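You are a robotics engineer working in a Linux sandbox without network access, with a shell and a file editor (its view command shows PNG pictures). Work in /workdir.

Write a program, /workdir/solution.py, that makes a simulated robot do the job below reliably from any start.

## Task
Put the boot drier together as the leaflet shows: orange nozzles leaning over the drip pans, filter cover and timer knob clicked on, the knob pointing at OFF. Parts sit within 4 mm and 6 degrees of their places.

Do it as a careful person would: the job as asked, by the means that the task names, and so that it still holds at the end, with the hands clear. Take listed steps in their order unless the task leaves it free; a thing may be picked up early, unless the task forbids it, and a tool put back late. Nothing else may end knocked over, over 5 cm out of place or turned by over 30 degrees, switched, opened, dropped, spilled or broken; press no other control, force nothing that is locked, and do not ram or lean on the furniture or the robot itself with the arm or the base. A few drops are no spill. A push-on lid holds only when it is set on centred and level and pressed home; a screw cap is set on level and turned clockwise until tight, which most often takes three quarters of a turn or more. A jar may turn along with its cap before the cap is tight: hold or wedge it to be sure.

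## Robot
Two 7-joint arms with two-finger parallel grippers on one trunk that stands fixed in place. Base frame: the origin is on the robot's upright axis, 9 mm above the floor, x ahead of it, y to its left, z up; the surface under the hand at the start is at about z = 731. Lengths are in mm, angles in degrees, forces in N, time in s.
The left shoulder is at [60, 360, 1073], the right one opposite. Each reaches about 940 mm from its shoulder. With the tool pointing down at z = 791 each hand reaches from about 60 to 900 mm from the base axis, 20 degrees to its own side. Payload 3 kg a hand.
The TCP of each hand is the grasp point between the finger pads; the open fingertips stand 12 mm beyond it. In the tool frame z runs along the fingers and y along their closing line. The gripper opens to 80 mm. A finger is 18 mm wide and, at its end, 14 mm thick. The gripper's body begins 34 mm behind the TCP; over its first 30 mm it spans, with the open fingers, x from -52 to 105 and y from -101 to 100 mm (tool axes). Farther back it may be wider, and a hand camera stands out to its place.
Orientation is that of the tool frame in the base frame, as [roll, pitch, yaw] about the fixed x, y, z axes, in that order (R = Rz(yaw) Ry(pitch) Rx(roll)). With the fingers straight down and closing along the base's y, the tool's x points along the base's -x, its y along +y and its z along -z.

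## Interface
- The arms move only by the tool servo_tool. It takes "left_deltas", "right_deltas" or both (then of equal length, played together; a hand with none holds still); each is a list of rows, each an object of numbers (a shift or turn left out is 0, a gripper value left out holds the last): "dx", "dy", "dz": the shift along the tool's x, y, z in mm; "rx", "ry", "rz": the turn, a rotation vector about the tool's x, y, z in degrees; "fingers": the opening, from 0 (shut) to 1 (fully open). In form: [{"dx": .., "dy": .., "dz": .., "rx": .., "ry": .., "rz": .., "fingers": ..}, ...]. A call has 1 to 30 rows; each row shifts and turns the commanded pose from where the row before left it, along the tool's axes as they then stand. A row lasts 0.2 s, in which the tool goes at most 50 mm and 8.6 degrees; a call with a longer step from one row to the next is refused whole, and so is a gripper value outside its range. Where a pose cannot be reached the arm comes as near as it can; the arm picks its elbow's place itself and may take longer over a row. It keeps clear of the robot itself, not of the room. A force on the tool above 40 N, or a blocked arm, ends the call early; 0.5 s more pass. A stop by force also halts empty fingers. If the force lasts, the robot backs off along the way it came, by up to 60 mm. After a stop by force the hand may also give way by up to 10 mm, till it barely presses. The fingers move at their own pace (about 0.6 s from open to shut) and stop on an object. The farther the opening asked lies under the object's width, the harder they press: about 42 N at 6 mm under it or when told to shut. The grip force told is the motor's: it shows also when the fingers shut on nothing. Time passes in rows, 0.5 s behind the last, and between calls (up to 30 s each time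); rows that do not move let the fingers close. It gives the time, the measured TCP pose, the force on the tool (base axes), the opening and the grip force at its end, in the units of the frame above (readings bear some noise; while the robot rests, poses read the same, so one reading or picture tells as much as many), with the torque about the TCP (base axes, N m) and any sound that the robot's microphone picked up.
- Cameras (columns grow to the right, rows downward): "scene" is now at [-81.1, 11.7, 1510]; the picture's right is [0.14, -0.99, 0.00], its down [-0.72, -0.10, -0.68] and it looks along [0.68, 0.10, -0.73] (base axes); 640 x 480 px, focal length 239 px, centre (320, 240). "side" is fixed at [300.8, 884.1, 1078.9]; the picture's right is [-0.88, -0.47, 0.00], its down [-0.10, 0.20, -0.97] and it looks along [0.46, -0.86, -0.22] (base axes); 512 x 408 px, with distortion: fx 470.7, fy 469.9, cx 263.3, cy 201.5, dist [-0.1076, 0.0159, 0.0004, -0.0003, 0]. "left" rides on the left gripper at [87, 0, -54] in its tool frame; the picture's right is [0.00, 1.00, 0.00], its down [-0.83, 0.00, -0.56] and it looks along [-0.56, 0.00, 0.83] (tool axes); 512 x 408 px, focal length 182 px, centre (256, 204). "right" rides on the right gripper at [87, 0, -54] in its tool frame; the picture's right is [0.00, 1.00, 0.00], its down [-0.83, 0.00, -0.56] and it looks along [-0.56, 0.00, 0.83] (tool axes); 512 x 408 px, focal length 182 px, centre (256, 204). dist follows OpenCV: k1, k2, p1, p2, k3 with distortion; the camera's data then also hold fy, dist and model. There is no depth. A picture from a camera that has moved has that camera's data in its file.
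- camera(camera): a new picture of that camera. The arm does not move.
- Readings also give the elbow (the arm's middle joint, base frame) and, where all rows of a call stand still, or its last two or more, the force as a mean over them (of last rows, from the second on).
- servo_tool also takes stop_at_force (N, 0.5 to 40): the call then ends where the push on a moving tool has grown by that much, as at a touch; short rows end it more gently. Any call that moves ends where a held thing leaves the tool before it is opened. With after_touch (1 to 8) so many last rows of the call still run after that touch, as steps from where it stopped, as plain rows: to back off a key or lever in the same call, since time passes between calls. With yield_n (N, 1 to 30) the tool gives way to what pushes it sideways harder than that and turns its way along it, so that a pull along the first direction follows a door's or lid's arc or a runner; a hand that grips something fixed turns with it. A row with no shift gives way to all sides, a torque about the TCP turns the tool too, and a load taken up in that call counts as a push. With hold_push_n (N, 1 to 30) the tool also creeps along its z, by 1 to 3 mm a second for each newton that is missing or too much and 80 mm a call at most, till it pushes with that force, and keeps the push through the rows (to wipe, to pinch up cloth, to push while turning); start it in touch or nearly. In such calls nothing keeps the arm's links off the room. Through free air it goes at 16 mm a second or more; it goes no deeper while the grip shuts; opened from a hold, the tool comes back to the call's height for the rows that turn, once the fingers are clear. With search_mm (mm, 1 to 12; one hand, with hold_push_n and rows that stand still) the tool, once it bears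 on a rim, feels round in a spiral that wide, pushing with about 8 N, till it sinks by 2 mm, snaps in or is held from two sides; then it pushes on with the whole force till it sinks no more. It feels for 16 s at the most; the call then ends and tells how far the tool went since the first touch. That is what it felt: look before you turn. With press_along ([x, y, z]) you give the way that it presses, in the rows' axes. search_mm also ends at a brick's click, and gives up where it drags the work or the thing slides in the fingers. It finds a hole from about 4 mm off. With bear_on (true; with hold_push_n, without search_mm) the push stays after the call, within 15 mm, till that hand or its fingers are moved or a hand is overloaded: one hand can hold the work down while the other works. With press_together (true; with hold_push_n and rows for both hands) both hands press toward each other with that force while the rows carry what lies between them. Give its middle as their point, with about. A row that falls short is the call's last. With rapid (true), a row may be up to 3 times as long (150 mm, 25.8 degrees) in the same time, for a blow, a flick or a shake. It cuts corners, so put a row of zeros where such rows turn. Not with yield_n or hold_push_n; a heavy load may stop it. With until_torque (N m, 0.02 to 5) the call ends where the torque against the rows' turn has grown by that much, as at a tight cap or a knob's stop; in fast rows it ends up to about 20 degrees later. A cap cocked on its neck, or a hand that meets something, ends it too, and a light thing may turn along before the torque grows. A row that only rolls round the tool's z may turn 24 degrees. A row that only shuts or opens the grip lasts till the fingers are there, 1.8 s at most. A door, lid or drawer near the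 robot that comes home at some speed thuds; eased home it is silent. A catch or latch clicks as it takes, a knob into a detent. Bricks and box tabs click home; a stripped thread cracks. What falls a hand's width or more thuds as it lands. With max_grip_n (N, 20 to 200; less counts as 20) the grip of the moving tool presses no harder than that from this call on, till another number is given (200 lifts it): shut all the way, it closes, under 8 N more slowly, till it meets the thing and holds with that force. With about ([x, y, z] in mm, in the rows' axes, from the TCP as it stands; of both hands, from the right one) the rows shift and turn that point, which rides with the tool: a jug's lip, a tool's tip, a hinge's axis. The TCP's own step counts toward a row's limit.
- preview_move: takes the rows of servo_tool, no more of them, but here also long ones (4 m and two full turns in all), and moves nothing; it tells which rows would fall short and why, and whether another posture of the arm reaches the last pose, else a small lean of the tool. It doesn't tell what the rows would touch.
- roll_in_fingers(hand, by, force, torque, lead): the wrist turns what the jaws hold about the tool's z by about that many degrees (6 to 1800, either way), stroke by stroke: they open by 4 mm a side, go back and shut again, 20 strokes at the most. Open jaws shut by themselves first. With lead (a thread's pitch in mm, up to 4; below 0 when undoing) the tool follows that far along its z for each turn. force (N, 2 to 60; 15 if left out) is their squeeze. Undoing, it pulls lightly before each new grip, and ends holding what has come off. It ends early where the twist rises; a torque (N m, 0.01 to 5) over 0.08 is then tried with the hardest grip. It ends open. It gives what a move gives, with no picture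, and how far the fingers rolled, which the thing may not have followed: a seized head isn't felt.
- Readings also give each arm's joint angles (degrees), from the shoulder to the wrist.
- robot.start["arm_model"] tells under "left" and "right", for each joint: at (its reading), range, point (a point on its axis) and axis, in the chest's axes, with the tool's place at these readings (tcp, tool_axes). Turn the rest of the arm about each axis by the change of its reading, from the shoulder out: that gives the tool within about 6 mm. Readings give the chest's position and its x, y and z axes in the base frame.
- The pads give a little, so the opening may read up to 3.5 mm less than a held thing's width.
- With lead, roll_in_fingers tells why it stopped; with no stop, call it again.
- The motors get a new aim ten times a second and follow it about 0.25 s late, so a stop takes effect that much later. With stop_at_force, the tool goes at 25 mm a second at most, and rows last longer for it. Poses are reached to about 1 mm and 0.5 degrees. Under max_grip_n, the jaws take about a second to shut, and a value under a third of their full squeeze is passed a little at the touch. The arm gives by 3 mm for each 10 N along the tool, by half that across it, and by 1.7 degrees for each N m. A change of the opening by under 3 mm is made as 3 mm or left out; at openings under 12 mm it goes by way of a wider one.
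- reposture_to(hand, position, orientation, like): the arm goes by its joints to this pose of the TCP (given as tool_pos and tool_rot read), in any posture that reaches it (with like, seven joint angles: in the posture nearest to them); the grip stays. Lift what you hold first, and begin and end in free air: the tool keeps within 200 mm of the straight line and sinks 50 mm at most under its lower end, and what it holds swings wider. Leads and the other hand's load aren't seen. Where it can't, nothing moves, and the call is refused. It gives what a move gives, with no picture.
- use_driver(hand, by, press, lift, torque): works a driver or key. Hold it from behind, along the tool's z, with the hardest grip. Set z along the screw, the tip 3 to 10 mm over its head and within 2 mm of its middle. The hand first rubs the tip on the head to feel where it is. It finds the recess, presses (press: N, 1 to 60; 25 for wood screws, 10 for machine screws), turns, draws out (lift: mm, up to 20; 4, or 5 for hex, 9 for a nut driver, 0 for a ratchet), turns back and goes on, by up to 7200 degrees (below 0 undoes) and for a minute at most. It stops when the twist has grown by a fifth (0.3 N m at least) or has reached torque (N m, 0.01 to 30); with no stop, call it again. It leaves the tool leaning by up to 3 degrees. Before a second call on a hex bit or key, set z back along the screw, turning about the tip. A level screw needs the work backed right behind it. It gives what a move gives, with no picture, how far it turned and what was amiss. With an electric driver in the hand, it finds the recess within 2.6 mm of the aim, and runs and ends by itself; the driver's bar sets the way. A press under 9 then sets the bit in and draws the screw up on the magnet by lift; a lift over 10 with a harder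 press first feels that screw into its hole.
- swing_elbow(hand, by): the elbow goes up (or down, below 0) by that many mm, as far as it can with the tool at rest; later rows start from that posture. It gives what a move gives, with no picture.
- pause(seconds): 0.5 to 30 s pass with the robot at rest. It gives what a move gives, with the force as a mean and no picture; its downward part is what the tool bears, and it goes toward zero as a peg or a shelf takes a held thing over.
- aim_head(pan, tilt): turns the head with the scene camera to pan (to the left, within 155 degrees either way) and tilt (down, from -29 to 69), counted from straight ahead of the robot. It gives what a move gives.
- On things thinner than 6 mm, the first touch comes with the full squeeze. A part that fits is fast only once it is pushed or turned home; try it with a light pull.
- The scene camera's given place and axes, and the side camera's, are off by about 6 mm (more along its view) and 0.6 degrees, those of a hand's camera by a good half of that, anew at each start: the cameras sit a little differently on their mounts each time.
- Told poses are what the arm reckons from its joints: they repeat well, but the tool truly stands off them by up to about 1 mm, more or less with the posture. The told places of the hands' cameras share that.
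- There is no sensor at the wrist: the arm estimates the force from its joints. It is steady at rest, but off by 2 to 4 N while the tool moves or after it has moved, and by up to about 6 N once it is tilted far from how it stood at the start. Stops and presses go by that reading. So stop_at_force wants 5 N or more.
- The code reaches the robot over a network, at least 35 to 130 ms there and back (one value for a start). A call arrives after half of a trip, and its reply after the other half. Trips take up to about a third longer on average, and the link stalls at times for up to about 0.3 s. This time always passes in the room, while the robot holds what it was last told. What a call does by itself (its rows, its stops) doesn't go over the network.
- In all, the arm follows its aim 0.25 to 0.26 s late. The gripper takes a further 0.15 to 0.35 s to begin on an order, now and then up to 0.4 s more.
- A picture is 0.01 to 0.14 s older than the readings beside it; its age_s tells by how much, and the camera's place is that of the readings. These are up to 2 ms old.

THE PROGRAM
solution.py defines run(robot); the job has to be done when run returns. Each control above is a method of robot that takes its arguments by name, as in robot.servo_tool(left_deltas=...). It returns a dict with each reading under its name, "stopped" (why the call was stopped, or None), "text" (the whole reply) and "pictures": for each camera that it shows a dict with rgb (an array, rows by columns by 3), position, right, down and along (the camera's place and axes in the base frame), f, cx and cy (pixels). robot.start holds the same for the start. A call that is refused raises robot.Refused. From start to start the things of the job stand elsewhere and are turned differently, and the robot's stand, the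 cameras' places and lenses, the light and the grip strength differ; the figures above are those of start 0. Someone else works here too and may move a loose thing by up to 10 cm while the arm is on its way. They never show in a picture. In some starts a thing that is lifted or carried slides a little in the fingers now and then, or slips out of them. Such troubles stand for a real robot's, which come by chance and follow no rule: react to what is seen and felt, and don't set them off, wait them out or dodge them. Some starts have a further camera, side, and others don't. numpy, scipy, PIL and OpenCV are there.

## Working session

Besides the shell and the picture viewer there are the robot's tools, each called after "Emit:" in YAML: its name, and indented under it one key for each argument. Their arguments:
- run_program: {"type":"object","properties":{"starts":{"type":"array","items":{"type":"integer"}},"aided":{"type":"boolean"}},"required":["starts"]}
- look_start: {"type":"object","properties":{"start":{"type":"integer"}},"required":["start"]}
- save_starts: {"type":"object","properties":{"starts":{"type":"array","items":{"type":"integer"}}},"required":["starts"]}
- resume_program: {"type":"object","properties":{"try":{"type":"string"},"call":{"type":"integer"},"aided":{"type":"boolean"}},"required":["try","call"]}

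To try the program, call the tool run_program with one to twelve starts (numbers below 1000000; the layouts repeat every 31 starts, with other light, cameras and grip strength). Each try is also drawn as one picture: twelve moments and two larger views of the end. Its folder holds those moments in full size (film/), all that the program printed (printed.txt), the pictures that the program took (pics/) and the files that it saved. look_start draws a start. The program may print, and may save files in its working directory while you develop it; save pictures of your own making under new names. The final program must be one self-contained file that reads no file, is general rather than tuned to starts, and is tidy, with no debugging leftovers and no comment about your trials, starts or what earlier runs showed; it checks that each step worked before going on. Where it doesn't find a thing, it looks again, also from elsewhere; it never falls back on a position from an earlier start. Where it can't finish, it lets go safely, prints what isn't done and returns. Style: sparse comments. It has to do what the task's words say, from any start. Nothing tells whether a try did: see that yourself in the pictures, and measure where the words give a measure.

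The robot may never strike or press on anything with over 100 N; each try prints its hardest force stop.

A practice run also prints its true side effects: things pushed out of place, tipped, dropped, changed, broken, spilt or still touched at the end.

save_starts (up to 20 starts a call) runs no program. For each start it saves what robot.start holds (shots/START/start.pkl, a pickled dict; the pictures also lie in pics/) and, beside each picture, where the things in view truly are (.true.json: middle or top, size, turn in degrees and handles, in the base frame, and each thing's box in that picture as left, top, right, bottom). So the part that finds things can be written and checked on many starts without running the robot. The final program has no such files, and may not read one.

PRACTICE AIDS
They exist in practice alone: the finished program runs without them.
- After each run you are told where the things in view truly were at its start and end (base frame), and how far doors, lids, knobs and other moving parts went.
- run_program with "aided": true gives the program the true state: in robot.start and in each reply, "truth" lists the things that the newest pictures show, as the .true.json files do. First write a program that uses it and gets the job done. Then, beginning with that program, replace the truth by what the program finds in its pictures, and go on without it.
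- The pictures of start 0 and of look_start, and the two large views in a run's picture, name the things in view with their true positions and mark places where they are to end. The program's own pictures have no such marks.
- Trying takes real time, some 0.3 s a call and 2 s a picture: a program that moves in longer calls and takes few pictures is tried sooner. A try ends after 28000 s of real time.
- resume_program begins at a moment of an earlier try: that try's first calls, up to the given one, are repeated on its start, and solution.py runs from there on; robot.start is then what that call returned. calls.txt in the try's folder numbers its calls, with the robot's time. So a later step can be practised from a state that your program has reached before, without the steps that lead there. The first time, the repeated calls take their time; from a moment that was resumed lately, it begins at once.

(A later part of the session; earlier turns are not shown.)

```bash
cd /workdir && cat src/40_arm.py src/45_kinds.py src/50_bench.py
```

```text
# ---------------------------------------------------------------- the arms

DOWN = turn(180 * Y)
CAMERA = shift((87, 0, -54)) @ turn(90 * Z) @ turn(-34.22 * X)
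OPEN = 80.0
LONGEST, ROLL_MIDDLE, ROLL_HALF = 719, -45, 164


def pointing(at, spin=0.0, pitch=0.0):
    """A tool pose: straight down with the camera toward the robot, then pitched ahead and spun."""
    return shift(at) @ turn(spin * Z) @ turn(-pitch * Y) @ DOWN


class Hand:
    def __init__(self, robot, name):
        self.robot, self.name, self.side = robot, name, 1 if name == "left" else -1
        self.shoulder = np.add(robot.start["chest position"], (60, 360 * self.side, 0))
        self.reply, self.offset, self.heard = robot.start, pose(), ""
        self.mount, self.failures = Mount(CAMERA), []
        self.rest = pointing((420, 600 * self.side, self.shoulder[2]))

    def read(self, what):
        return np.array(self.reply[f"{self.name}_{what}"])

    @property
    def told(self):
        return pose(Rotation.from_euler("xyz", self.read("tool_rot"), degrees=True).as_matrix(), self.read("tool_pos"))

    @property
    def frame(self):
        return self.told @ self.offset

    @property
    def opening(self):
        return float(self.read("width"))

    @property
    def downward(self):
        return (-self.frame[2, :3]).tolist()

    @property
    def clicked(self):
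        return "snap" in self.heard or "click" in self.heard

    @property
    def wound_up(self):
        return (abs(self.read("joint angles")[:5:2]) > (115, 115, 95)).any()

    def unwind(self):
        """Goes by the joints to a plain posture high over the table."""
        self.reply = self.robot.reposture_to(hand=self.name, position=[560, 330 * self.side, self.shoulder[2] + 30],
                                             orientation=[180, 0, 180], like=[3, 0, 0, 120, 0, 60, 3])

    def posture(self, frames):
        """For many tool poses, elbow up: the wrists, forearms, spans from the shoulder and last joint's angles."""
        along = frames[:, :3, 2]
        flange = frames[:, :3, 3] - 207 * along - self.shoulder
        forearm = unit(flange * (1, 1, 0))
        for _ in range(4):
            out = unit(forearm - along * dot(forearm, along)[:, None])
            wrist = flange - 88 * out
            span = norm(wrist)
            bend = np.arccos(np.clip((span ** 2 + 392.8 ** 2 - 326.6 ** 2) / (2 * 392.8 * span), -1, 1))
            slope = np.maximum(np.arcsin(wrist[:, 2] / span) - bend - 0.21, -1.0)[:, None]
            forearm = unit(wrist * (1, 1, 0)) * np.cos(slope) + Z * np.sin(slope)
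        roll = self.side * np.degrees(np.arctan2(-dot(out, frames[:, :3, 1]), -dot(out, frames[:, :3, 0])))
        return wrist + self.shoulder, forearm, span, wrap(roll - ROLL_MIDDLE) + ROLL_MIDDLE

    def coordinates(self, frame):
        """Place, lean and spin of a pose, the spin counted as the last joint can follow it."""
        lean = unit(np.cross(-Z, frame[:3, 2])) * angle(-Z, frame[:3, 2])
        rough = heading(frame[:3, 3] - self.shoulder) + self.side * self.posture(frame[None])[3][0]
        return np.r_[frame[:3, 3], lean, rough + wrap(heading(-(turn(-lean) @ frame)[:3, 0]) - rough)]

    def path(self, *frames, step=40.0):
        """The poses of the rows that lead from the first frame through the others, slowly where they go down."""
        rows = []
        for start, end in zip(frames, frames[1:]):
            a, b = self.coordinates(start), self.coordinates(end)
            by = b - a
            count = int(np.ceil(max(norm(by[:3]) / step, -by[2] / 10, (norm(by[3:6]) + abs(by[6])) / 8, 1)))
            rows += [shift(c[:3]) @ turn(c[3:6]) @ turn(c[6] * Z) @ DOWN for c in np.linspace(a, b, count + 1)[1:]]
        return rows

    def deltas(self, poses):
        steps = [inv(a) @ b for a, b in zip([self.frame] + poses, poses)]
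        return [dict(zip(("dx", "dy", "dz", "rx", "ry", "rz"), np.r_[s[:3, 3], turn_of(s)].tolist())) for s in steps]

    def send(self, rows, **options):
        """Plays the rows; False if something stopped them."""
        for start in range(0, len(rows), 30):
            self.reply = self.robot.servo_tool(**{self.name + "_deltas": rows[start:start + 30]}, **options)
            self.heard += str(self.reply.get("heard", ""))
            if self.reply["stopped"]:
                return False
        return True

    def go(self, *frames, step=40.0, opening=None, **options):
        rows = self.deltas(self.path(self.frame, *frames, step=step))
        if opening is not None:
            rows[0]["fingers"] = float(opening) / OPEN
        return self.send(rows, **options)

    def is_at(self, frame):
        offset = inv(frame) @ self.frame
        return norm(offset[:3, 3]) < 4 and norm(turn_of(offset)) < 3

    def grip(self, opening, **options):
        self.send([{"fingers": min(float(opening), OPEN) / OPEN}], **options)

    def look(self):
        self.reply = self.robot.pause(seconds=0.5)
        picture = self.robot.camera(camera=self.name)["pictures"][self.name]
        axes = Rotation.from_matrix(np.c_[picture["right"], picture["down"], picture["along"]]).as_matrix()
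        self.offset = inv(self.told) @ pose(axes, picture["position"]) @ inv(CAMERA)
        return View(self, picture)


# ---------------------------------------------------------------- the leaflet's steps

Faces = collections.namedtuple("Faces", "spin width middle half dislike slide tip", defaults=(0, 0, 0))


def across(width, depth, low, high, dislike=0, spins=2):
    """The pairs of upright faces of a box, between two heights."""
    sizes = [(depth, width), (width, depth)] * 2
    return [Faces(90 * i, gap, (0, 0, (low + high) / 2), (length / 2, (high - low) / 2), dislike)
            for i, (gap, length) in enumerate(sizes[:spins])]


def ends(width, depth, height):
    """The top and bottom of a box."""
    return [Faces(spin, height, (0, 0, height / 2), (width / 2, depth / 2), 3, tip=90) for spin in (0, 180)]


def all_faces(width, depth, height):
    return across(width, depth, 0, height) + ends(width, depth, height)


class Kind:
    """A sort of part: its seats and how deep it goes in there, the faces to hold it by, and those it may lie on.
    Twins are the turns that leave it the same, doubts the spins that pictures may mistake for each other."""

    def __init__(self, name, shape, places, depth, faces, sides, spins=2, flips=1, doubts=(0,), clicks=False,
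                 base=None, bed=0, pattern=0):
        self.name, self.shape, self.depth, self.doubts, self.clicks, self.base = name, shape, depth, doubts, clicks, base
        self.seats = [shift((*at, DECK + (base.high[2] - depth if base else bed))) for at in places]
        self.twins = np.array([turn(360 / spins * i * Z) @ turn(180 * k * X, shape.centre)
                               for k in range(flips) for i in range(spins)])
        self.stances = [self.resting_on(unit(np.array(down, float))) for down in (-Z, *sides)]
        self.flat, self.pattern = shape.high[2] < 30, pattern
        holds = [hold for pair in faces for hold in self.holds(pair)]
        self.grasps, self.widths, self.slides, self.dislikes = map(np.array, zip(*holds))

    def resting_on(self, down):
        frame = turn(unit(np.cross(down, -Z) + 1e-6 * X) * angle(down, -Z))
        return shift(-apply(frame, self.shape.centre) * (1, 1, 0) - apply(frame, self.shape.corners).min(0) * Z) @ frame

    def holds(self, faces):
        for pitch in range(-180, 180, 15) if self.flat else range(-105, 106, 15):
            border = 1 / max(abs(np.array([np.sin(np.radians(pitch)), np.cos(np.radians(pitch))])) / faces.half)
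            for beyond in (5.5, *range(3, -int(min(border + 4, 16)), -3)):
                grasp = turn(faces.tip * X, faces.middle) @ pointing(faces.middle, faces.spin, pitch)
                yield grasp @ shift(-(border + beyond) * Z), faces.width, faces.slide, faces.dislike + (beyond + 9) ** 2 / 30

    def miss(self, frame, seat):
        """How far a pose is from a seat: in mm at its middle, and in degrees."""
        offset = inv(seat) @ frame
        turned = norm(Rotation.from_matrix((offset @ self.twins)[:, :3, :3]).as_rotvec(degrees=True)).min()
        if self.shape is CEDAR:
            turned = np.degrees(np.arccos(min(abs(offset[2, 2]), 1)))
        return norm(apply(offset, self.shape.centre) - self.shape.centre), turned


KINDS = [
    Kind("air filter", FILTER, [FILTER_BED], 8, all_faces(50, 30, 22), (X, Y, Z), bed=2, pattern=22),
    Kind("filter cover", COVER, [FILTER_BED], 22, all_faces(64, 44, 28), (X, Y, Z), clicks=True, pattern=38),
    Kind("timer knob", KNOB, [SPINDLE], 10,
         [Faces(spin, 30, (0, 0, 10), (14, 10), abs(spin % 180 - 90) / 25) for spin in range(0, 360, 15)]
         + ends(24, 24, 20), (X, Z), spins=1, clicks=True, pattern=45),
    Kind("cedar block", CEDAR, [CEDAR_CUP], 10, [Faces(0, 26, (0, 0, 13), (12, 13))] + ends(21, 21, 26)[:1], (X,),
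         spins=24, flips=2),
    Kind("drip pan", PAN, PAN_BEDS, 5, all_faces(54, 64, 18), (X, Y, Z), doubts=(0, 90), pattern=18),
    Kind("glove duct", GLOVE_DUCT, GLOVE_PORTS, 16, across(30, 26, 29, 55) + ends(30, 26, 55)[:1], (X, Y), flips=2,
         doubts=(0, 45, 90, 135)),
    Kind("glove paddle", PADDLE, GLOVE_PORTS, 16,
         [Faces(0, 16.6, (0, 0, 70), (20, 16)), Faces(90, 48, (0, 0, 66), (8, 12), 1), Faces(90, 30, (0, 0, 17), (13, 5), 6)],
         ((0, 1, 0.07), (0.96, 0, -0.27), (1, 0, 0.06)), base=GLOVE_DUCT),
    Kind("boot duct", BOOT_DUCT, BOOT_PORTS, 18, across(34, 44, 65, 95) + across(34, 44, 37, 58, 3), (X, Y), flips=2,
         doubts=(0, 45, 90, 135)),
    Kind("boot nozzle", NOZZLE, BOOT_PORTS, 18,
         [Faces(spin, 31, (0, -22, 67), (13, 13)) for spin in (90, 270)]
         + [Faces(spin, 34, (0, 0, 32), (22, 12), 3) for spin in (90, 270)]
         + [Faces(spin, 44, (0, 0, 28), (17, 11), 6, 40) for spin in (0, 180)],
         ((1, 0, 0.04), (-1, 0, 0.04), (0, -0.94, -0.33), (0, 0.73, 0.69)), spins=1, doubts=(0, -20, 20), base=BOOT_DUCT)]
BASE = Kind("drier unit", UNIT, [], 0, [faces._replace(middle=(*port, DECK + 7.5)) for port in GLOVE_PORTS
                                        for faces in across(23.7, 19.7, 0, 15, spins=4)], (), spins=1)


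class Part(Body):
    def __init__(self, kind, frame, parent=None):
        super().__init__(kind.shape, frame, parent)
        self.kind, self.seat, self.right_way_up = kind, None, 0

    @property
    def upright(self):
        return (self.world @ self.kind.twins)[:, 2, 2].max() > 0.99


# ---------------------------------------------------------------- what stands on the table

TABLE_SPAN = (250, -650), (1050, 800)
FACES = unit(np.array([face for face in block((-1, 0, 1), (-1, 0, 1), (0, 1)) if face.any()]))


def distances(points, bodies, reach):
    """How far points are from the bodies and from all that lies under them, up to the reach."""
    out = np.zeros(len(points)) + reach
    for body in bodies:
        world = body.world
        corners = apply(world, body.shape.corners)
        near = np.flatnonzero(points[:, 2] - out < corners[:, 2].max())
        beside = np.maximum(corners.min(0)[:2] - points[near, :2], points[near, :2] - corners.max(0)[:2])
        near = near[np.maximum(*beside.T) < out[near]]
        faces = apply(turn(heading(world[:3, abs(world[2, :3]).argmin()]) * Z), FACES)
        extent = faces @ points[near].T
        for solid in body.shape.solids if len(near) else []:
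            limits = (apply(world, solid.outer.corners) @ faces.T).max(0)
            out[near] = np.minimum(out[near], (extent - limits[:, None]).max(0))
    return out


class Bench:
    """The table, the unit, the leaflet and the parts, as far as pictures have shown them."""

    def __init__(self, height):
        self.height, self.unit, self.leaflet, self.ground = height, None, None, None
        self.parts, self.seats, self.clicked = [], [], set()
        self.losses, self.clues, self.unit_lost = [], [], False

    @property
    def bodies(self):
        return [body for body in (self.unit, self.leaflet) if body] + self.parts

    @property
    def loose(self):
        return [part for part in self.parts if part.parent is None]

    @property
    def empty(self):
        return [seat for seat in self.seats if all(part.seat is not seat for part in self.parts)]

    @property
    def missing(self):
        return [kind for kind in KINDS for _ in kind.seats[sum(p.kind is kind for p in self.parts):]]

    @property
    def lacking(self):
        """The kind of thing for want of which the next step can't be done, if any."""
        return BASE if self.unit_lost else next((seat.kind for seat in self.empty[:1] if seat.kind in self.missing), None)

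    def stack(self, seat):
        """The seated parts on the same spot of the deck as a seat, from the bottom up."""
        parts = [part for part in self.parts if part.seat and norm((part.seat.frame - seat.frame)[:2, 3]) < 1]
        return sorted(parts, key=lambda part: self.seats.index(part.seat))

    def topmost(self, part):
        return self.stack(part.seat)[-1] if part.seat else part

    def aim(self, target):
        """Where a part has to go; a seat on a duct goes by how that duct stands."""
        if target in self.seats and target.kind.base and self.stack(target):
            duct = self.stack(target)[0]
            return duct.world @ inv(duct.seat.frame) @ target.frame
        return target.world

    def lose(self, thing):
        self.parts = [part for part in self.parts if part is not thing]
        self.unit_lost |= thing is self.unit
        self.clues.append(thing.centre)
        self.losses.append((thing.kind, thing.centre))

    def confirms(self, thing, share):
        """Whether this share of its contour shows a thing to be there; less will do after false alarms."""
        alarms = sum(1 if norm(at - thing.centre) < 5 else 0.2 for kind, at in self.losses if kind is thing.kind)
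        return share > (0.6 if thing in self.loose else 0.45) * 0.75 ** alarms

    def fast(self, part):
        return part.seat and self.topmost(part).kind in self.clicked

    def seat_of(self, part):
        """The empty seat in which a part sits, having clicked there if it has to."""
        for seat in self.empty:
            away, turned = part.kind.miss(part.world, seat.world)
            sits = away < 6 if part.kind in self.clicked else away < 3 and turned < 4.5 and not part.kind.clicks
            if seat.kind is part.kind and sits:
                return seat
        return None

    def settle(self, part):
        part.seat = self.seat_of(part)
        if part.seat:
            part.attach(self.unit)
            part.frame = max(part.frame @ part.kind.twins, key=np.trace)
        return part.seat

    def floor(self, views):
        return Volume(views, (200, -800, self.height + 10), (1300, 950, self.height + 11), 4)

    def survey(self, views):
        mounts = list({view.mount: 0 for view in views})
        for mount in mounts:
            find_fingers([view for view in views if view.mount is mount])
        floor = self.floor(views)
        self.unit = self.best_fit(views, Part(BASE, shift(-10 * Z) @ floor.footprint(UNIT)), (0, 180),
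                                  (FREE, FREE, 15, 0.1, 0.1, FREE), (8, 5, 3, 2))[1]
        self.seats = [seat for kind in KINDS for seat in
                      sorted((Part(kind, frame, self.unit) for frame in kind.seats), key=lambda seat: -seat.centre[0])]
        self.height = self.unit.frame[2, 3]
        floor.clear([self.unit])
        self.leaflet = Body(LEAFLET, floor.footprint(LEAFLET))
        self.leaflet.frame[2, 3] = self.height
        fit(views, [self.leaflet], [Unknown(self.leaflet, ON_TABLE)], self.bodies, (6, 3))
        self.ground = floor.table_top()
        for _ in range(2):
            self.seek(views, *TABLE_SPAN)
            things = [self.unit] + self.parts
            unknowns = [Unknown(mount, (2, 2, 2, 0.4, 0.4, 0.4)) for mount in mounts]
            unknowns += [Unknown(thing, (FREE, FREE, 3, 0.05, 0.05, FREE)) for thing in things]
            fit(views, things, unknowns, self.bodies, (3, 2))
            self.height = np.median([thing.frame[2, 3] for thing in things])
            for thing in things:
                thing.frame[2, 3] = self.height

    def leeway(self, thing, unsure):
        if thing is self.unit:
            return Unknown(thing, np.multiply((1, 1, 0.001, 0.001, 0.001, 0.5), 10 if unsure else 1))
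        if thing.parent and not thing.seat:
            return Unknown(thing, (1, 0.3, 0.08, 0.15, 0.04, 0.3), (0, 0, 0))
        spread = ((2, 2, 1, 1.5, 1.5, 3) if unsure else (0.5, 0.5, 0.1, 0.2, 0.2, 1) if thing.seat
                  else (1.5, 1.5, 0.05, 0.1, 0.1, 3) if thing.upright else (1.5, 1.5, 0.2, 0.5, 0.5, 3))
        return Unknown(thing, spread, apply(thing.frame, thing.shape.centre))

    def update(self, views, unsure=()):
        """Refits the things that the pictures show well, and the pictures' own places.
        Gives the share of each such thing's contour that was found."""
        def shown(thing):
            near = [view for view in views if norm(thing.centre - view.camera[:3, 3]) < 330 + thing.shape.radius]
            length = sum(Trace(view, thing, self.bodies, 1).length.sum() for view in near)
            return length > (450 if thing is self.unit else 40)

        things = list(filter(shown, [self.unit] + self.parts))
        unknowns = [self.leeway(thing, thing in unsure) for thing in things]
        traces = fit(views, things, unknowns + [Unknown(view, (1.5, 1.5, 1.5, 0.2, 0.2, 0.2)) for view in views],
                     self.bodies, (5, 3, 2, 1.5))
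        shares = {thing: support(traces, thing)[0] for thing in things}
        for unknown in unknowns:
            if shares[unknown.thing] < 0.45:
                unknown.thing.frame = unknown.start
        return shares

    def refit_slid(self, view, part, before, share):
        """Fits a held part afresh in case it has slid in the fingers; gives the better share of contour found."""
        found = [(share + 0.04, part.frame)]
        starts = sorted(block(range(-14, 15, 7), range(-24, 25, 12), range(-6, 19, 6)), key=lambda s: norm(s * (1, 0.6, 0.8)))
        for count, start in enumerate(starts):
            if count > 8 and max(found, key=first)[0] > 0.75:
                break
            part.frame = shift(start * (1, 0, 1)) @ turn(start * Y) @ before
            unknown = Unknown(part, (1.5, 0.3, 3, 0.3, 0.7, 0.5), (0, 0, 0))
            share = support(fit([view], [part], [unknown], self.bodies, (7, 4, 2, 1.5)), part)[0]
            slid = part.frame @ inv(before)
            found.append((share - norm(turn_of(slid)) / 200 - norm(slid[:3, 3]) / 300, part.frame))
        share, part.frame = max(found, key=first)
        return share

    def find_unit(self, views, floor):
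        """Fits the unit from where it was and from where its colours show."""
        frame = floor.footprint(UNIT)
        frame[2, 3] = self.unit.frame[2, 3]
        found = []
        for self.unit.frame in (self.unit.frame, frame, frame @ turn(180 * Z)):
            share = self.best_fit(views, self.unit, (0,), (FREE, FREE, 0.01, 0.01, 0.01, FREE), (12, 8, 5, 3, 2))[0]
            found.append((share, self.unit.frame))
        self.unit.frame = max(found, key=first)[1]

    def best_fit(self, views, body, spins, spread=ON_TABLE, reaches=(4, 2)):
        """Fits the body from each of the spins; gives the best share of contour found, and the body so posed."""
        start, centre, found = body.frame, body.centre, []
        for spin in spins:
            body.frame = turn(spin * Z, centre) @ start
            traces = fit(views, [body], [Unknown(body, spread, centre)], list({*self.bodies, body}), reaches)
            found.append((support(traces, body)[0], body.frame))
        share, body.frame = max(found, key=first)
        return share, body

    def review(self, views, low, high):
        """Checks the things against new pictures of a stretch of the table, and looks there for those that are gone."""
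        shares = self.update(views)
        if not self.confirms(self.unit, shares.get(self.unit, 1)):
            self.find_unit(views, self.floor(views))
            shares = self.update(views)
        self.unit_lost = not self.confirms(self.unit, shares.get(self.unit, 1))
        for part in self.loose if self.unit_lost else self.parts:
            if not self.confirms(part, shares.get(part, 1)) and not self.fast(part):
                self.lose(part)
        found = []
        while new := self.seek(views, low, high, fallen=True):
            found += new
        return found

    def guesses(self, views, volume, kind, fallen):
        """Fits of a kind of part to the likeliest places, each with the share of its contour that was found."""
        stances = [shift(self.height * Z) @ stance for stance in kind.stances[:None if fallen else 1]]
        for frame in volume.proposals(kind.shape, stances, 6)[:8]:
            part = Part(kind, frame)
            yield self.best_fit(views, part, *((kind.doubts, ON_TABLE) if part.upright else ((0,), LYING)))
        for frame in volume.tumbled(kind.shape, 8) if fallen else []:
            share, part = self.best_fit(views, Part(kind, frame), (0,), [FREE] * 6, (5, 3, 2))
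            yield 0.85 * share, part
        for seat in self.empty if fallen else []:
            if seat.kind is kind:
                share, part = self.best_fit(views, Part(kind, seat.world), (0,), (0.5, 0.5, 0.5, 0.5, 0.5, 1))
                coloured = np.concatenate([view.shows_colour_of(part, self.bodies) for view in views])
                if coloured.sum() > 0.7 * len(coloured):
                    yield share, part

    def seek(self, views, low, high, fallen=False):
        """Looks for the missing parts in a stretch of the table; gives those found."""
        if not self.missing:
            return []
        volume = Volume(views, (*low, self.height + 2), (*high, self.height + (190 if fallen else 105)), 4, self.bodies)
        volume.clear(self.bodies)
        guesses, known = [], len(self.parts)
        for kind in dict.fromkeys(self.missing):
            judge = volume.judge(kind.shape)
            for share, part in self.guesses(views, volume, kind, fallen):
                sits = self.seat_of(part) and self.confirms(part, share - 0.1)
                guesses.append((share * (1 if sits else judge(part.frame[None])[0]), part))
        for merit, part in sorted(guesses, key=first, reverse=True):
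            inside = distances(apply(part.frame, part.shape.skin[0]), self.parts[known:], 1) < 0
            if merit > 0.3 and part.kind in self.missing and inside.mean() < 0.15:
                self.parts.append(part)
                part.right_way_up = 5 * part.world[2, 2] if fallen else np.inf
                read_marks(views, part, self.bodies)
                self.settle(part)
        return self.parts[known:]
```

```bash
cd /workdir && cat src/60_plan.py src/65_planner.py
```

```text
# ---------------------------------------------------------------- choosing grasps and ways

ROOMY = 14.0
CARRY_COST, AWKWARD = 15.0, 28.0
MIDDLE = np.array([550, 0, 750])


def shell(xs, ys, zs, spacing):
    """Points on the faces of a box."""
    points = block(*[np.linspace(a, b, int(np.ceil((b - a) / spacing)) + 1) for a, b in (xs, ys, zs)])
    return points[((points == points.min(0)) | (points == points.max(0))).any(1)]


def finger_points():
    points = shell((-9, 9), (0, 14), (-34, 12), 5)
    up = np.clip((-5 - points[:, 2]) / 15, 0, 1)
    return points * np.c_[1 + 0.17 * up, 1 + 0.86 * up, np.ones(len(up))]


def gripper_points():
    palm = shell((-20, 20), (-102, 102), (-104, -34), 10)
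    palm[:, 0] *= 1 + (-34 - palm[:, 2]) / 110
    return np.vstack([palm[palm[:, 2] > -100], shell((-53, -20), (-16, 16), (-80, -42), 9),
                      shell((76, 112), (-14, 14), (-84, -46), 9), np.linspace((30, 0, -85), (80, 0, -66), 7)])


FINGER_POINTS, GRIPPER_POINTS = finger_points(), gripper_points()
GRIPPER_CORNERS = np.array([(-9, 0, 12), (9, 0, 12), (-55, 0, -40), (114, 0, -44)])
WRIST_BALLS = np.array([(0, 0, -z) for z in range(125, 250, 25)] + [(0, y, -130) for y in (-55, 55)])


def clearances(hand, tools, openings, bodies, floor, enough=ROOMY):
    """For each tool pose, the least gap between arm and things. Gaps at the fingers, well known, count double."""
    wrist, forearm, _, _ = hand.posture(tools)
    aside = unit(np.cross(forearm, tools[:, :3, 2]))
    arm = np.stack([wrist - back * forearm + by * aside for back in range(0, 300, 60) for by in (-70, 0, 70)], 1)
    finger = FINGER_POINTS + (np.zeros(len(tools)) + openings)[:, None, None] / 2 * Y
    gaps = np.full(len(tools), enough)
    for points, radius, scale in [(spread(tools, np.hstack([finger, finger * (1, -1, 1)])), 0, 2),
                                  (spread(tools, GRIPPER_POINTS), 2, 1), (spread(tools, WRIST_BALLS), 50, 1),
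                                  (arm, 62, 1)]:
        away = distances(points.reshape(-1, 3), bodies, radius + enough).reshape(points.shape[:2])
        gaps = np.minimum(gaps, scale * (np.minimum(away, points[..., 2] - floor).min(1) - radius))
    return gaps


def ramp(value, bad, good):
    return np.where(value < bad, np.inf, 10 * np.clip((good - value) / (good - bad), 0, 1) ** 2)


def reach_costs(hand, tools):
    """How awkward each tool pose is for the arm; infinite where it can't be had."""
    lean = np.degrees(np.arccos(np.clip(-tools[:, 2, 2], -1, 1)))
    costs, able = np.full(len(tools), np.inf), lean < 66
    tools = tools[able]
    _, forearm, span, roll = hand.posture(tools)
    spare = LONGEST - np.maximum(span, hand.posture(shift(60 * Z) @ tools)[2] - 3)
    wrist_bend = dot(tools[:, :3, 2], np.cross(unit(np.cross(Z, forearm)), forearm))
    costs[able] = (ramp(spare, 4, 35) + ramp(span, 270, 380) + ramp(wrist_bend, 0.25, 0.55) + (lean[able] / 20) ** 2
                   + ramp(ROLL_HALF - abs(roll - ROLL_MIDDLE), 10, 30) + ramp(hand.side * tools[:, 1, 3], -300, 50) / 2)
    for failed in hand.failures:
        costs[able] += 8 * ((norm(tools[:, :3, 3] - failed[:3, 3]) < 25) & (abs(tools - failed)[:, :3, :3].max((1, 2)) < 0.35))
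    return costs


def loose_opening(width, twist=0):
    return np.minimum(width + 12 + abs(twist) / 2, OPEN)


@functools.cache
def fitting_grasps(kind):
    """Which of a kind's grasps keep the gripper off the part itself."""
    finger = FINGER_POINTS + loose_opening(kind.widths)[:, None, None] / 2 * Y
    palm = GRIPPER_POINTS[norm(GRIPPER_POINTS) < 80]
    fits = []
    for grasp, points in zip(kind.grasps, finger):
        points = apply(grasp, np.vstack([points, points * (1, -1, 1), palm + 3 * Z]))
        fits.append(min(solid.outer.distance(points).min() for solid in kind.shape.solids[:3]) > 1)
    return np.array(fits)


class Stop:
    """A pose at which a part may be taken up or set down, with the cost of each hand's each grasp there.
    The gaps to other things are worked out only for the grasps that are asked about."""

    def __init__(self, hands, place, bodies, floor, twists=(0,)):
        self.hands, self.place, self.bodies, self.floor, kind = hands, place, bodies, floor, place.kind
        self.twists, self.twins = (np.array(a) for a in zip(*itertools.product(twists, kind.twins)))
        ways, grasps = np.indices((len(self.twins), len(kind.grasps))).reshape(2, -1)
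        tools = self.tools(ways, grasps)
        sight = unit((tools @ CAMERA)[:, :3, 3] - place.centre)
        lowest = spread(tools, GRIPPER_CORNERS)[..., 2].min(1) - floor
        costs = kind.dislikes[grasps] + ramp(norm(sight[:, :2]), -0.5, 0.6) + abs(self.twists[ways]) * 0.8
        costs[(lowest < 1) | ~fitting_grasps(kind)[grasps]] = np.inf
        able = np.isfinite(costs)
        self.costs = np.tile(costs, (len(hands), 1))
        self.costs[:, able] += [reach_costs(hand, tools[able]) for hand in hands]
        self.costs = self.costs.reshape(len(hands), len(self.twins), -1)
        self.best = self.costs.min(1).ravel()
        self.checked = ~np.isfinite(self.best)

    def tools(self, ways, grasps):
        tools = self.place.world @ self.twins[ways] @ self.place.kind.grasps[grasps]
        if self.twists.any():
            tools[:, :3, :3] = Rotation.from_rotvec(np.outer(self.twists[ways], Z), degrees=True).as_matrix() @ tools[:, :3, :3]
        return tools

    def check(self, holds):
        kind, holds = self.place.kind, holds[~self.checked[holds]]
        asked = np.isin(np.arange(len(self.best)), holds).reshape(len(self.hands), 1, -1) & np.isfinite(self.costs)
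        for hand, costs, which in zip(self.hands, self.costs, asked):
            ways, grasps = np.nonzero(which)
            if len(ways):
                tools, openings = self.tools(ways, grasps), loose_opening(kind.widths[grasps], self.twists[ways])
                entries = tools.copy()
                entries[:, :3, 3] -= tools[:, :3, 2] * kind.slides[grasps, None]
                gaps = clearances(hand, entries, openings, self.bodies + [self.place], self.floor)
                if kind.slides[grasps].any():
                    gaps = np.minimum(gaps, clearances(hand, tools, openings, self.bodies, self.floor))
                costs[which] += ramp(gaps, 2, ROOMY)
        self.best, self.checked[holds] = self.costs.min(1).ravel(), True

    def least(self):
        while not self.checked[self.best.argmin()]:
            self.check(np.argsort(np.where(self.checked, np.inf, self.best))[:30])
        return self.best.min()


class Carry:
    """One hand takes a part up by one grasp and sets it down at a target."""

    def __init__(self, source, hold, target, cost):
        self.part, self.target, self.cost, kind = source.place, target.place, cost, source.place.kind
        index, grasp = divmod(hold, len(kind.grasps))
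        way = source.costs[index, :, grasp].argmin()
        self.hand, self.width, self.slide = source.hands[index], kind.widths[grasp], kind.slides[grasp]
        self.opening = loose_opening(self.width, source.twists[way])
        self.grasp = inv(self.part.world) @ source.tools([way], [grasp])[0]
        self.held = inv(target.twins[target.costs[index, :, grasp].argmin()] @ kind.grasps[grasp])


Drag = collections.namedtuple("Drag", "part hand tool by")


def first_carry(start, between, goals):
    """The first carry of the cheapest chain of carries from the start to a goal, or None."""
    stops = [start] + between + goals
    while True:
        costs = np.array([stop.best for stop in stops])
        togo = np.r_[np.full(1 + len(between), np.inf), np.zeros(len(goals))]
        for _ in range(4 if between else 1):
            onward = costs + togo[:, None]
            total = costs + onward.min(0) + CARRY_COST
            togo = np.minimum(togo, total.min(1))
        if togo[0] == np.inf:
            return None
        at, chain = 0, []
        while togo[at] > 0:
            hold = total[at].argmin()
            source, at = stops[at], onward[:, hold].argmin()
            chain.append((source, hold, stops[at]))
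        unsure = [(one, other) for one, hold, other in chain if not (one.checked[hold] and other.checked[hold])]
        if not unsure:
            return Carry(*chain[0], togo[0])
        for one, other in unsure:
            holds = np.argsort(np.where(one.checked & other.checked, np.inf, one.best + other.best))[:30]
            one.check(holds)
            other.check(holds)


class Planner:
    """Chooses the next move: a part to its seat, or whatever has to be shifted or turned over before that."""

    def __init__(self, bench, hands):
        self.bench, self.hands = bench, hands
        self.weighed_at, self.track, self.buried = None, [], None

    def stop(self, place, without=(), more=()):
        bodies = [body for body in (*self.bench.bodies, *more) if body is not place and body not in without]
        twisting = place in self.bench.loose and place.upright and not place.kind.flat
        return Stop(self.hands, place, bodies, self.bench.height, (0, -15, 15, -30, 30) if twisting else (0,))

    def spots(self, part, taken):
        """A few free places on the table, handy and near the part."""
        bench = self.bench
        places, inset = bench.ground
        places = np.c_[places, np.full(len(places), bench.height)]
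        room = distances(places, [body for body in (*bench.bodies, *taken) if body is not part], 130)
        far = np.array([norm(places[:, :2] - hand.shoulder[:2]) for hand in self.hands])
        merit = (room - norm(places - part.centre) / 15 - np.maximum(far.min(0) - 620, 0) / 3
                 - np.maximum(far.max(0) - 720, 0) / 10 - np.maximum(180 - inset, 0) / 2)
        spots = []
        for i in np.argsort(-merit):
            if room[i] > part.shape.radius + 10 and len(spots) < 3 and all(norm(places[i] - s) > 100 for s in spots):
                spots.append(places[i])
        return spots

    def carry(self, part, seat, without=(), taken=()):
        """The first carry on a part's way to a seat, or, with no seat, to standing in a free place.
        A part that can't be stood up is turned as far as it can be, and left to tip over by itself."""
        kind, without = part.kind, [part, *without]
        start = self.stop(part, without)
        goals = [self.stop(seat, without)] if seat and (part.upright or part.shape is not KNOB) else []
        least = sum(stop.least() for stop in [start] + goals)
        if least == np.inf:
            return None
        carry = first_carry(start, [], goals)
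        if carry and carry.cost < least + 2.5 * CARRY_COST:
            return carry
        places = [shift(spot) @ turn(spin * Z) for spot in self.spots(part, taken) for spin in range(0, 360, 30)]

        def table(*stances):
            return [self.stop(Part(kind, place @ stance), without) for place in places for stance in stances]

        standing, lying = table(kind.stances[0]), [] if part.upright else table(*kind.stances[1:])
        carry = first_carry(start, lying + standing * bool(goals), goals or standing)
        down = -max(part.world @ kind.twins, key=lambda frame: frame[2, 2])[2, :3]
        for tilt in range(15, int(angle(down, -Z)) - 50, 15):
            stance = kind.resting_on(apply(turn(tilt * unit(np.cross(-Z, down) + 0.1 * X * (down[2] > 0.99))), -Z))
            carry = carry or first_carry(start, lying, table(shift(8 * Z) @ stance))
        return carry

    def drag(self, part, without=()):
        """A way to draw a hemmed-in part into the open, with the fingertips on its top."""
        bench, centre = self.bench, part.centre
        others = [body for body in bench.bodies if body is not part and body not in without]
        points = apply(part.world, part.shape.edges[::3, 0])
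        ways = []
        for by in np.vstack([prism(disc(length * part.shape.radius), 0) for length in (1.3, 2.6)]):
            gaps = [distances(points + share * by, others, 40).min() for share in np.linspace(0, 1, 7)]
            if min(gaps) > min(gaps[0], 3) - 1:
                room = gaps[-1] + distances((centre + by + 50 * Z)[None], others, 130)[0] / 2
                ways.append((room - norm(bench.ground[0] - (centre + by)[:2]).min() - norm(centre + by - MIDDLE) / 3, by))
        ways = sorted(ways, key=first, reverse=True)[:16:3]
        depth = part.shape.cast(apply(inv(part.world), centre + 100 * Z), -part.world[2:3, :3])[0][0]
        tip = shift(centre + (101 - min(depth, 100)) * Z)
        leans = np.vstack([(0, 0, 0)] + [prism(disc(2 * lean)[::2], 0) for lean in (12, 24, 36)])
        tools = np.array([tip @ turn(lean) @ pointing(12 * Z, spin) for lean in leans for spin in range(0, 360, 15)])
        options = []
        for (merit, by), hand in itertools.product(ways, self.hands):
            costs = reach_costs(hand, tools) + reach_costs(hand, shift(by) @ tools) - merit
            for share in (0, 1, 0.5):
                able = costs < np.inf
                if able.any():
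                    costs[able] += ramp(clearances(hand, shift(share * by) @ tools[able], 0, others, bench.height), 2, ROOMY)
            if costs.min() < np.inf:
                options.append((costs.min(), Drag(part, hand, tools[costs.argmin()], by)))
        return min(options, key=first, default=(0, None))[1]

    def make_room(self, part, seat, taken, movable, plan):
        """The first carry of a neighbour without which the plan finds a move for a part."""
        away = {other: min(norm(other.centre - end.centre) for end in (part, seat or part))
                for other in movable if other is not part and other not in taken}
        others = sorted((other for other in away if away[other] < 250), key=lambda other: (bool(other.seat), away[other]))
        if not plan(others):
            return None
        count = next(count for count in range(len(others) + 1) if plan(others[:count + 1]))
        return any_of(self.advance(self.bench.topmost(other), None, (*taken, part)) for other in others[count::-1])

    def advance(self, part, seat=None, taken=()):
        """The part's own first carry, or else that of a loose part that is in its way."""
        carry = self.carry(part, seat, (), taken)
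        if carry or sum(body in self.bench.parts for body in taken) > 1:
            return carry
        return self.make_room(part, seat, taken, self.bench.loose, lambda gone: self.carry(part, seat, gone, taken))

    def dig_out(self, part, seat=None):
        """For a part that can't be got at: draws it out, or takes seated parts off again."""
        def plan(gone=()):
            return self.carry(part, seat, gone) or (fallen and self.drag(part, gone))

        self.buried = part
        fallen = (part.kind.flat or not part.upright) and not self.carry(part, None)
        movable = [other for other in self.bench.parts if not (other.seat and other.kind.flat)]
        return plan() or self.make_room(part, seat, (), movable, plan)

    def shut_in(self, coming):
        """The loose parts that the coming things would touch or make hard to get at."""
        loose, found = self.bench.loose, []
        for part in loose:
            gap = distances(apply(part.world, part.shape.corners), coming, 200).min()
            later = self.stop(part, loose, coming[-1:]).least() if gap < 200 else 0
            if (gap < 15 and len(coming) > 1) or (later > AWKWARD and later > self.stop(part, loose).least() + 10):
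                found.append(part)
        return found

    def choose_track(self):
        """The poses through which to slide the unit so that its seats and the parts behind it can be reached."""
        bench, options = self.bench, []
        step = 18 * unit(((350, 0, 0) - bench.unit.centre) * (1, 1, 0))
        track = [Part(BASE, shift(count * step) @ bench.unit.frame) for count in range(10)]
        for count, end in enumerate(track[:-1]):
            seats = [Part(seat.kind, seat.frame, end) for seat in bench.seats]
            gone = bench.parts + [bench.unit]
            stops = [self.stop(seat, gone, [end] + seats[:i]) for i, seat in enumerate(seats) if bench.seats[i] in bench.empty]
            stops += [self.stop(part, gone, [end] + seats[:3]) for part in bench.loose if (part.centre - bench.unit.centre) @ step < 0]
            trouble = sum(np.clip(stop.least() - AWKWARD, 0, 100) for stop in stops)
            options.append((trouble + 2 * count + 10 * (count > 0), count))
            if trouble < 2:
                break
        count = min(options)[1]
        return track[:count + 2] if count else []

    def shift_unit(self):
        """If the unit has to come nearer: a carry that clears its way, or at last its own."""
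        bench = self.bench
        if self.weighed_at is None or norm(bench.unit.centre - self.weighed_at) > 10:
            self.weighed_at, self.track = bench.unit.centre, self.choose_track()
        if not self.track:
            return None
        blockers = self.shut_in(self.track)
        if blockers:
            return any_of(self.advance(part, None, self.track) for part in blockers)
        riders = [part for part in bench.parts if part.seat]
        return first_carry(self.stop(bench.unit), [], [self.stop(self.track[-1], [bench.unit] + riders)])

    def pairings(self):
        """The next step's parts and seats, the most promising pair first."""
        seats = [seat for seat in self.bench.empty if seat.kind is self.bench.empty[0].kind]
        parts = [part for part in self.bench.loose if part.kind is seats[0].kind]
        if len(parts) == len(seats) == 2:
            stops = {place: self.stop(place, parts) for place in parts + seats}
            costs = [sum(getattr(first_carry(stops[part], [], [stops[seat]]), "cost", 70) for part, seat in zip(order, seats))
                     for order in (parts, parts[::-1])]
            parts = parts[::-1] if costs[1] < costs[0] else parts
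        return [(part, seat) for seat in seats for part in parts]

    def next_move(self):
        bench = self.bench
        buried = self.buried and any_of(part for part in bench.loose if part.kind is self.buried.kind
                                        and norm(part.centre - self.buried.centre) < 110)
        if buried and buried.kind is not bench.empty[0].kind:
            move = self.advance(buried) or self.dig_out(buried)
        else:
            move = self.shift_unit()
        if not move:
            pairs = self.pairings()
            move = any_of(plan(*pair) for plan in (self.carry, self.advance, self.dig_out) for pair in pairs)
        if isinstance(move, Carry) and move.target in bench.seats:
            move = any_of(self.advance(part) for part in self.shut_in([move.target]) if part is not move.part) or move
        if isinstance(move, Carry) and move.part is buried:
            self.buried = None
        return move
```

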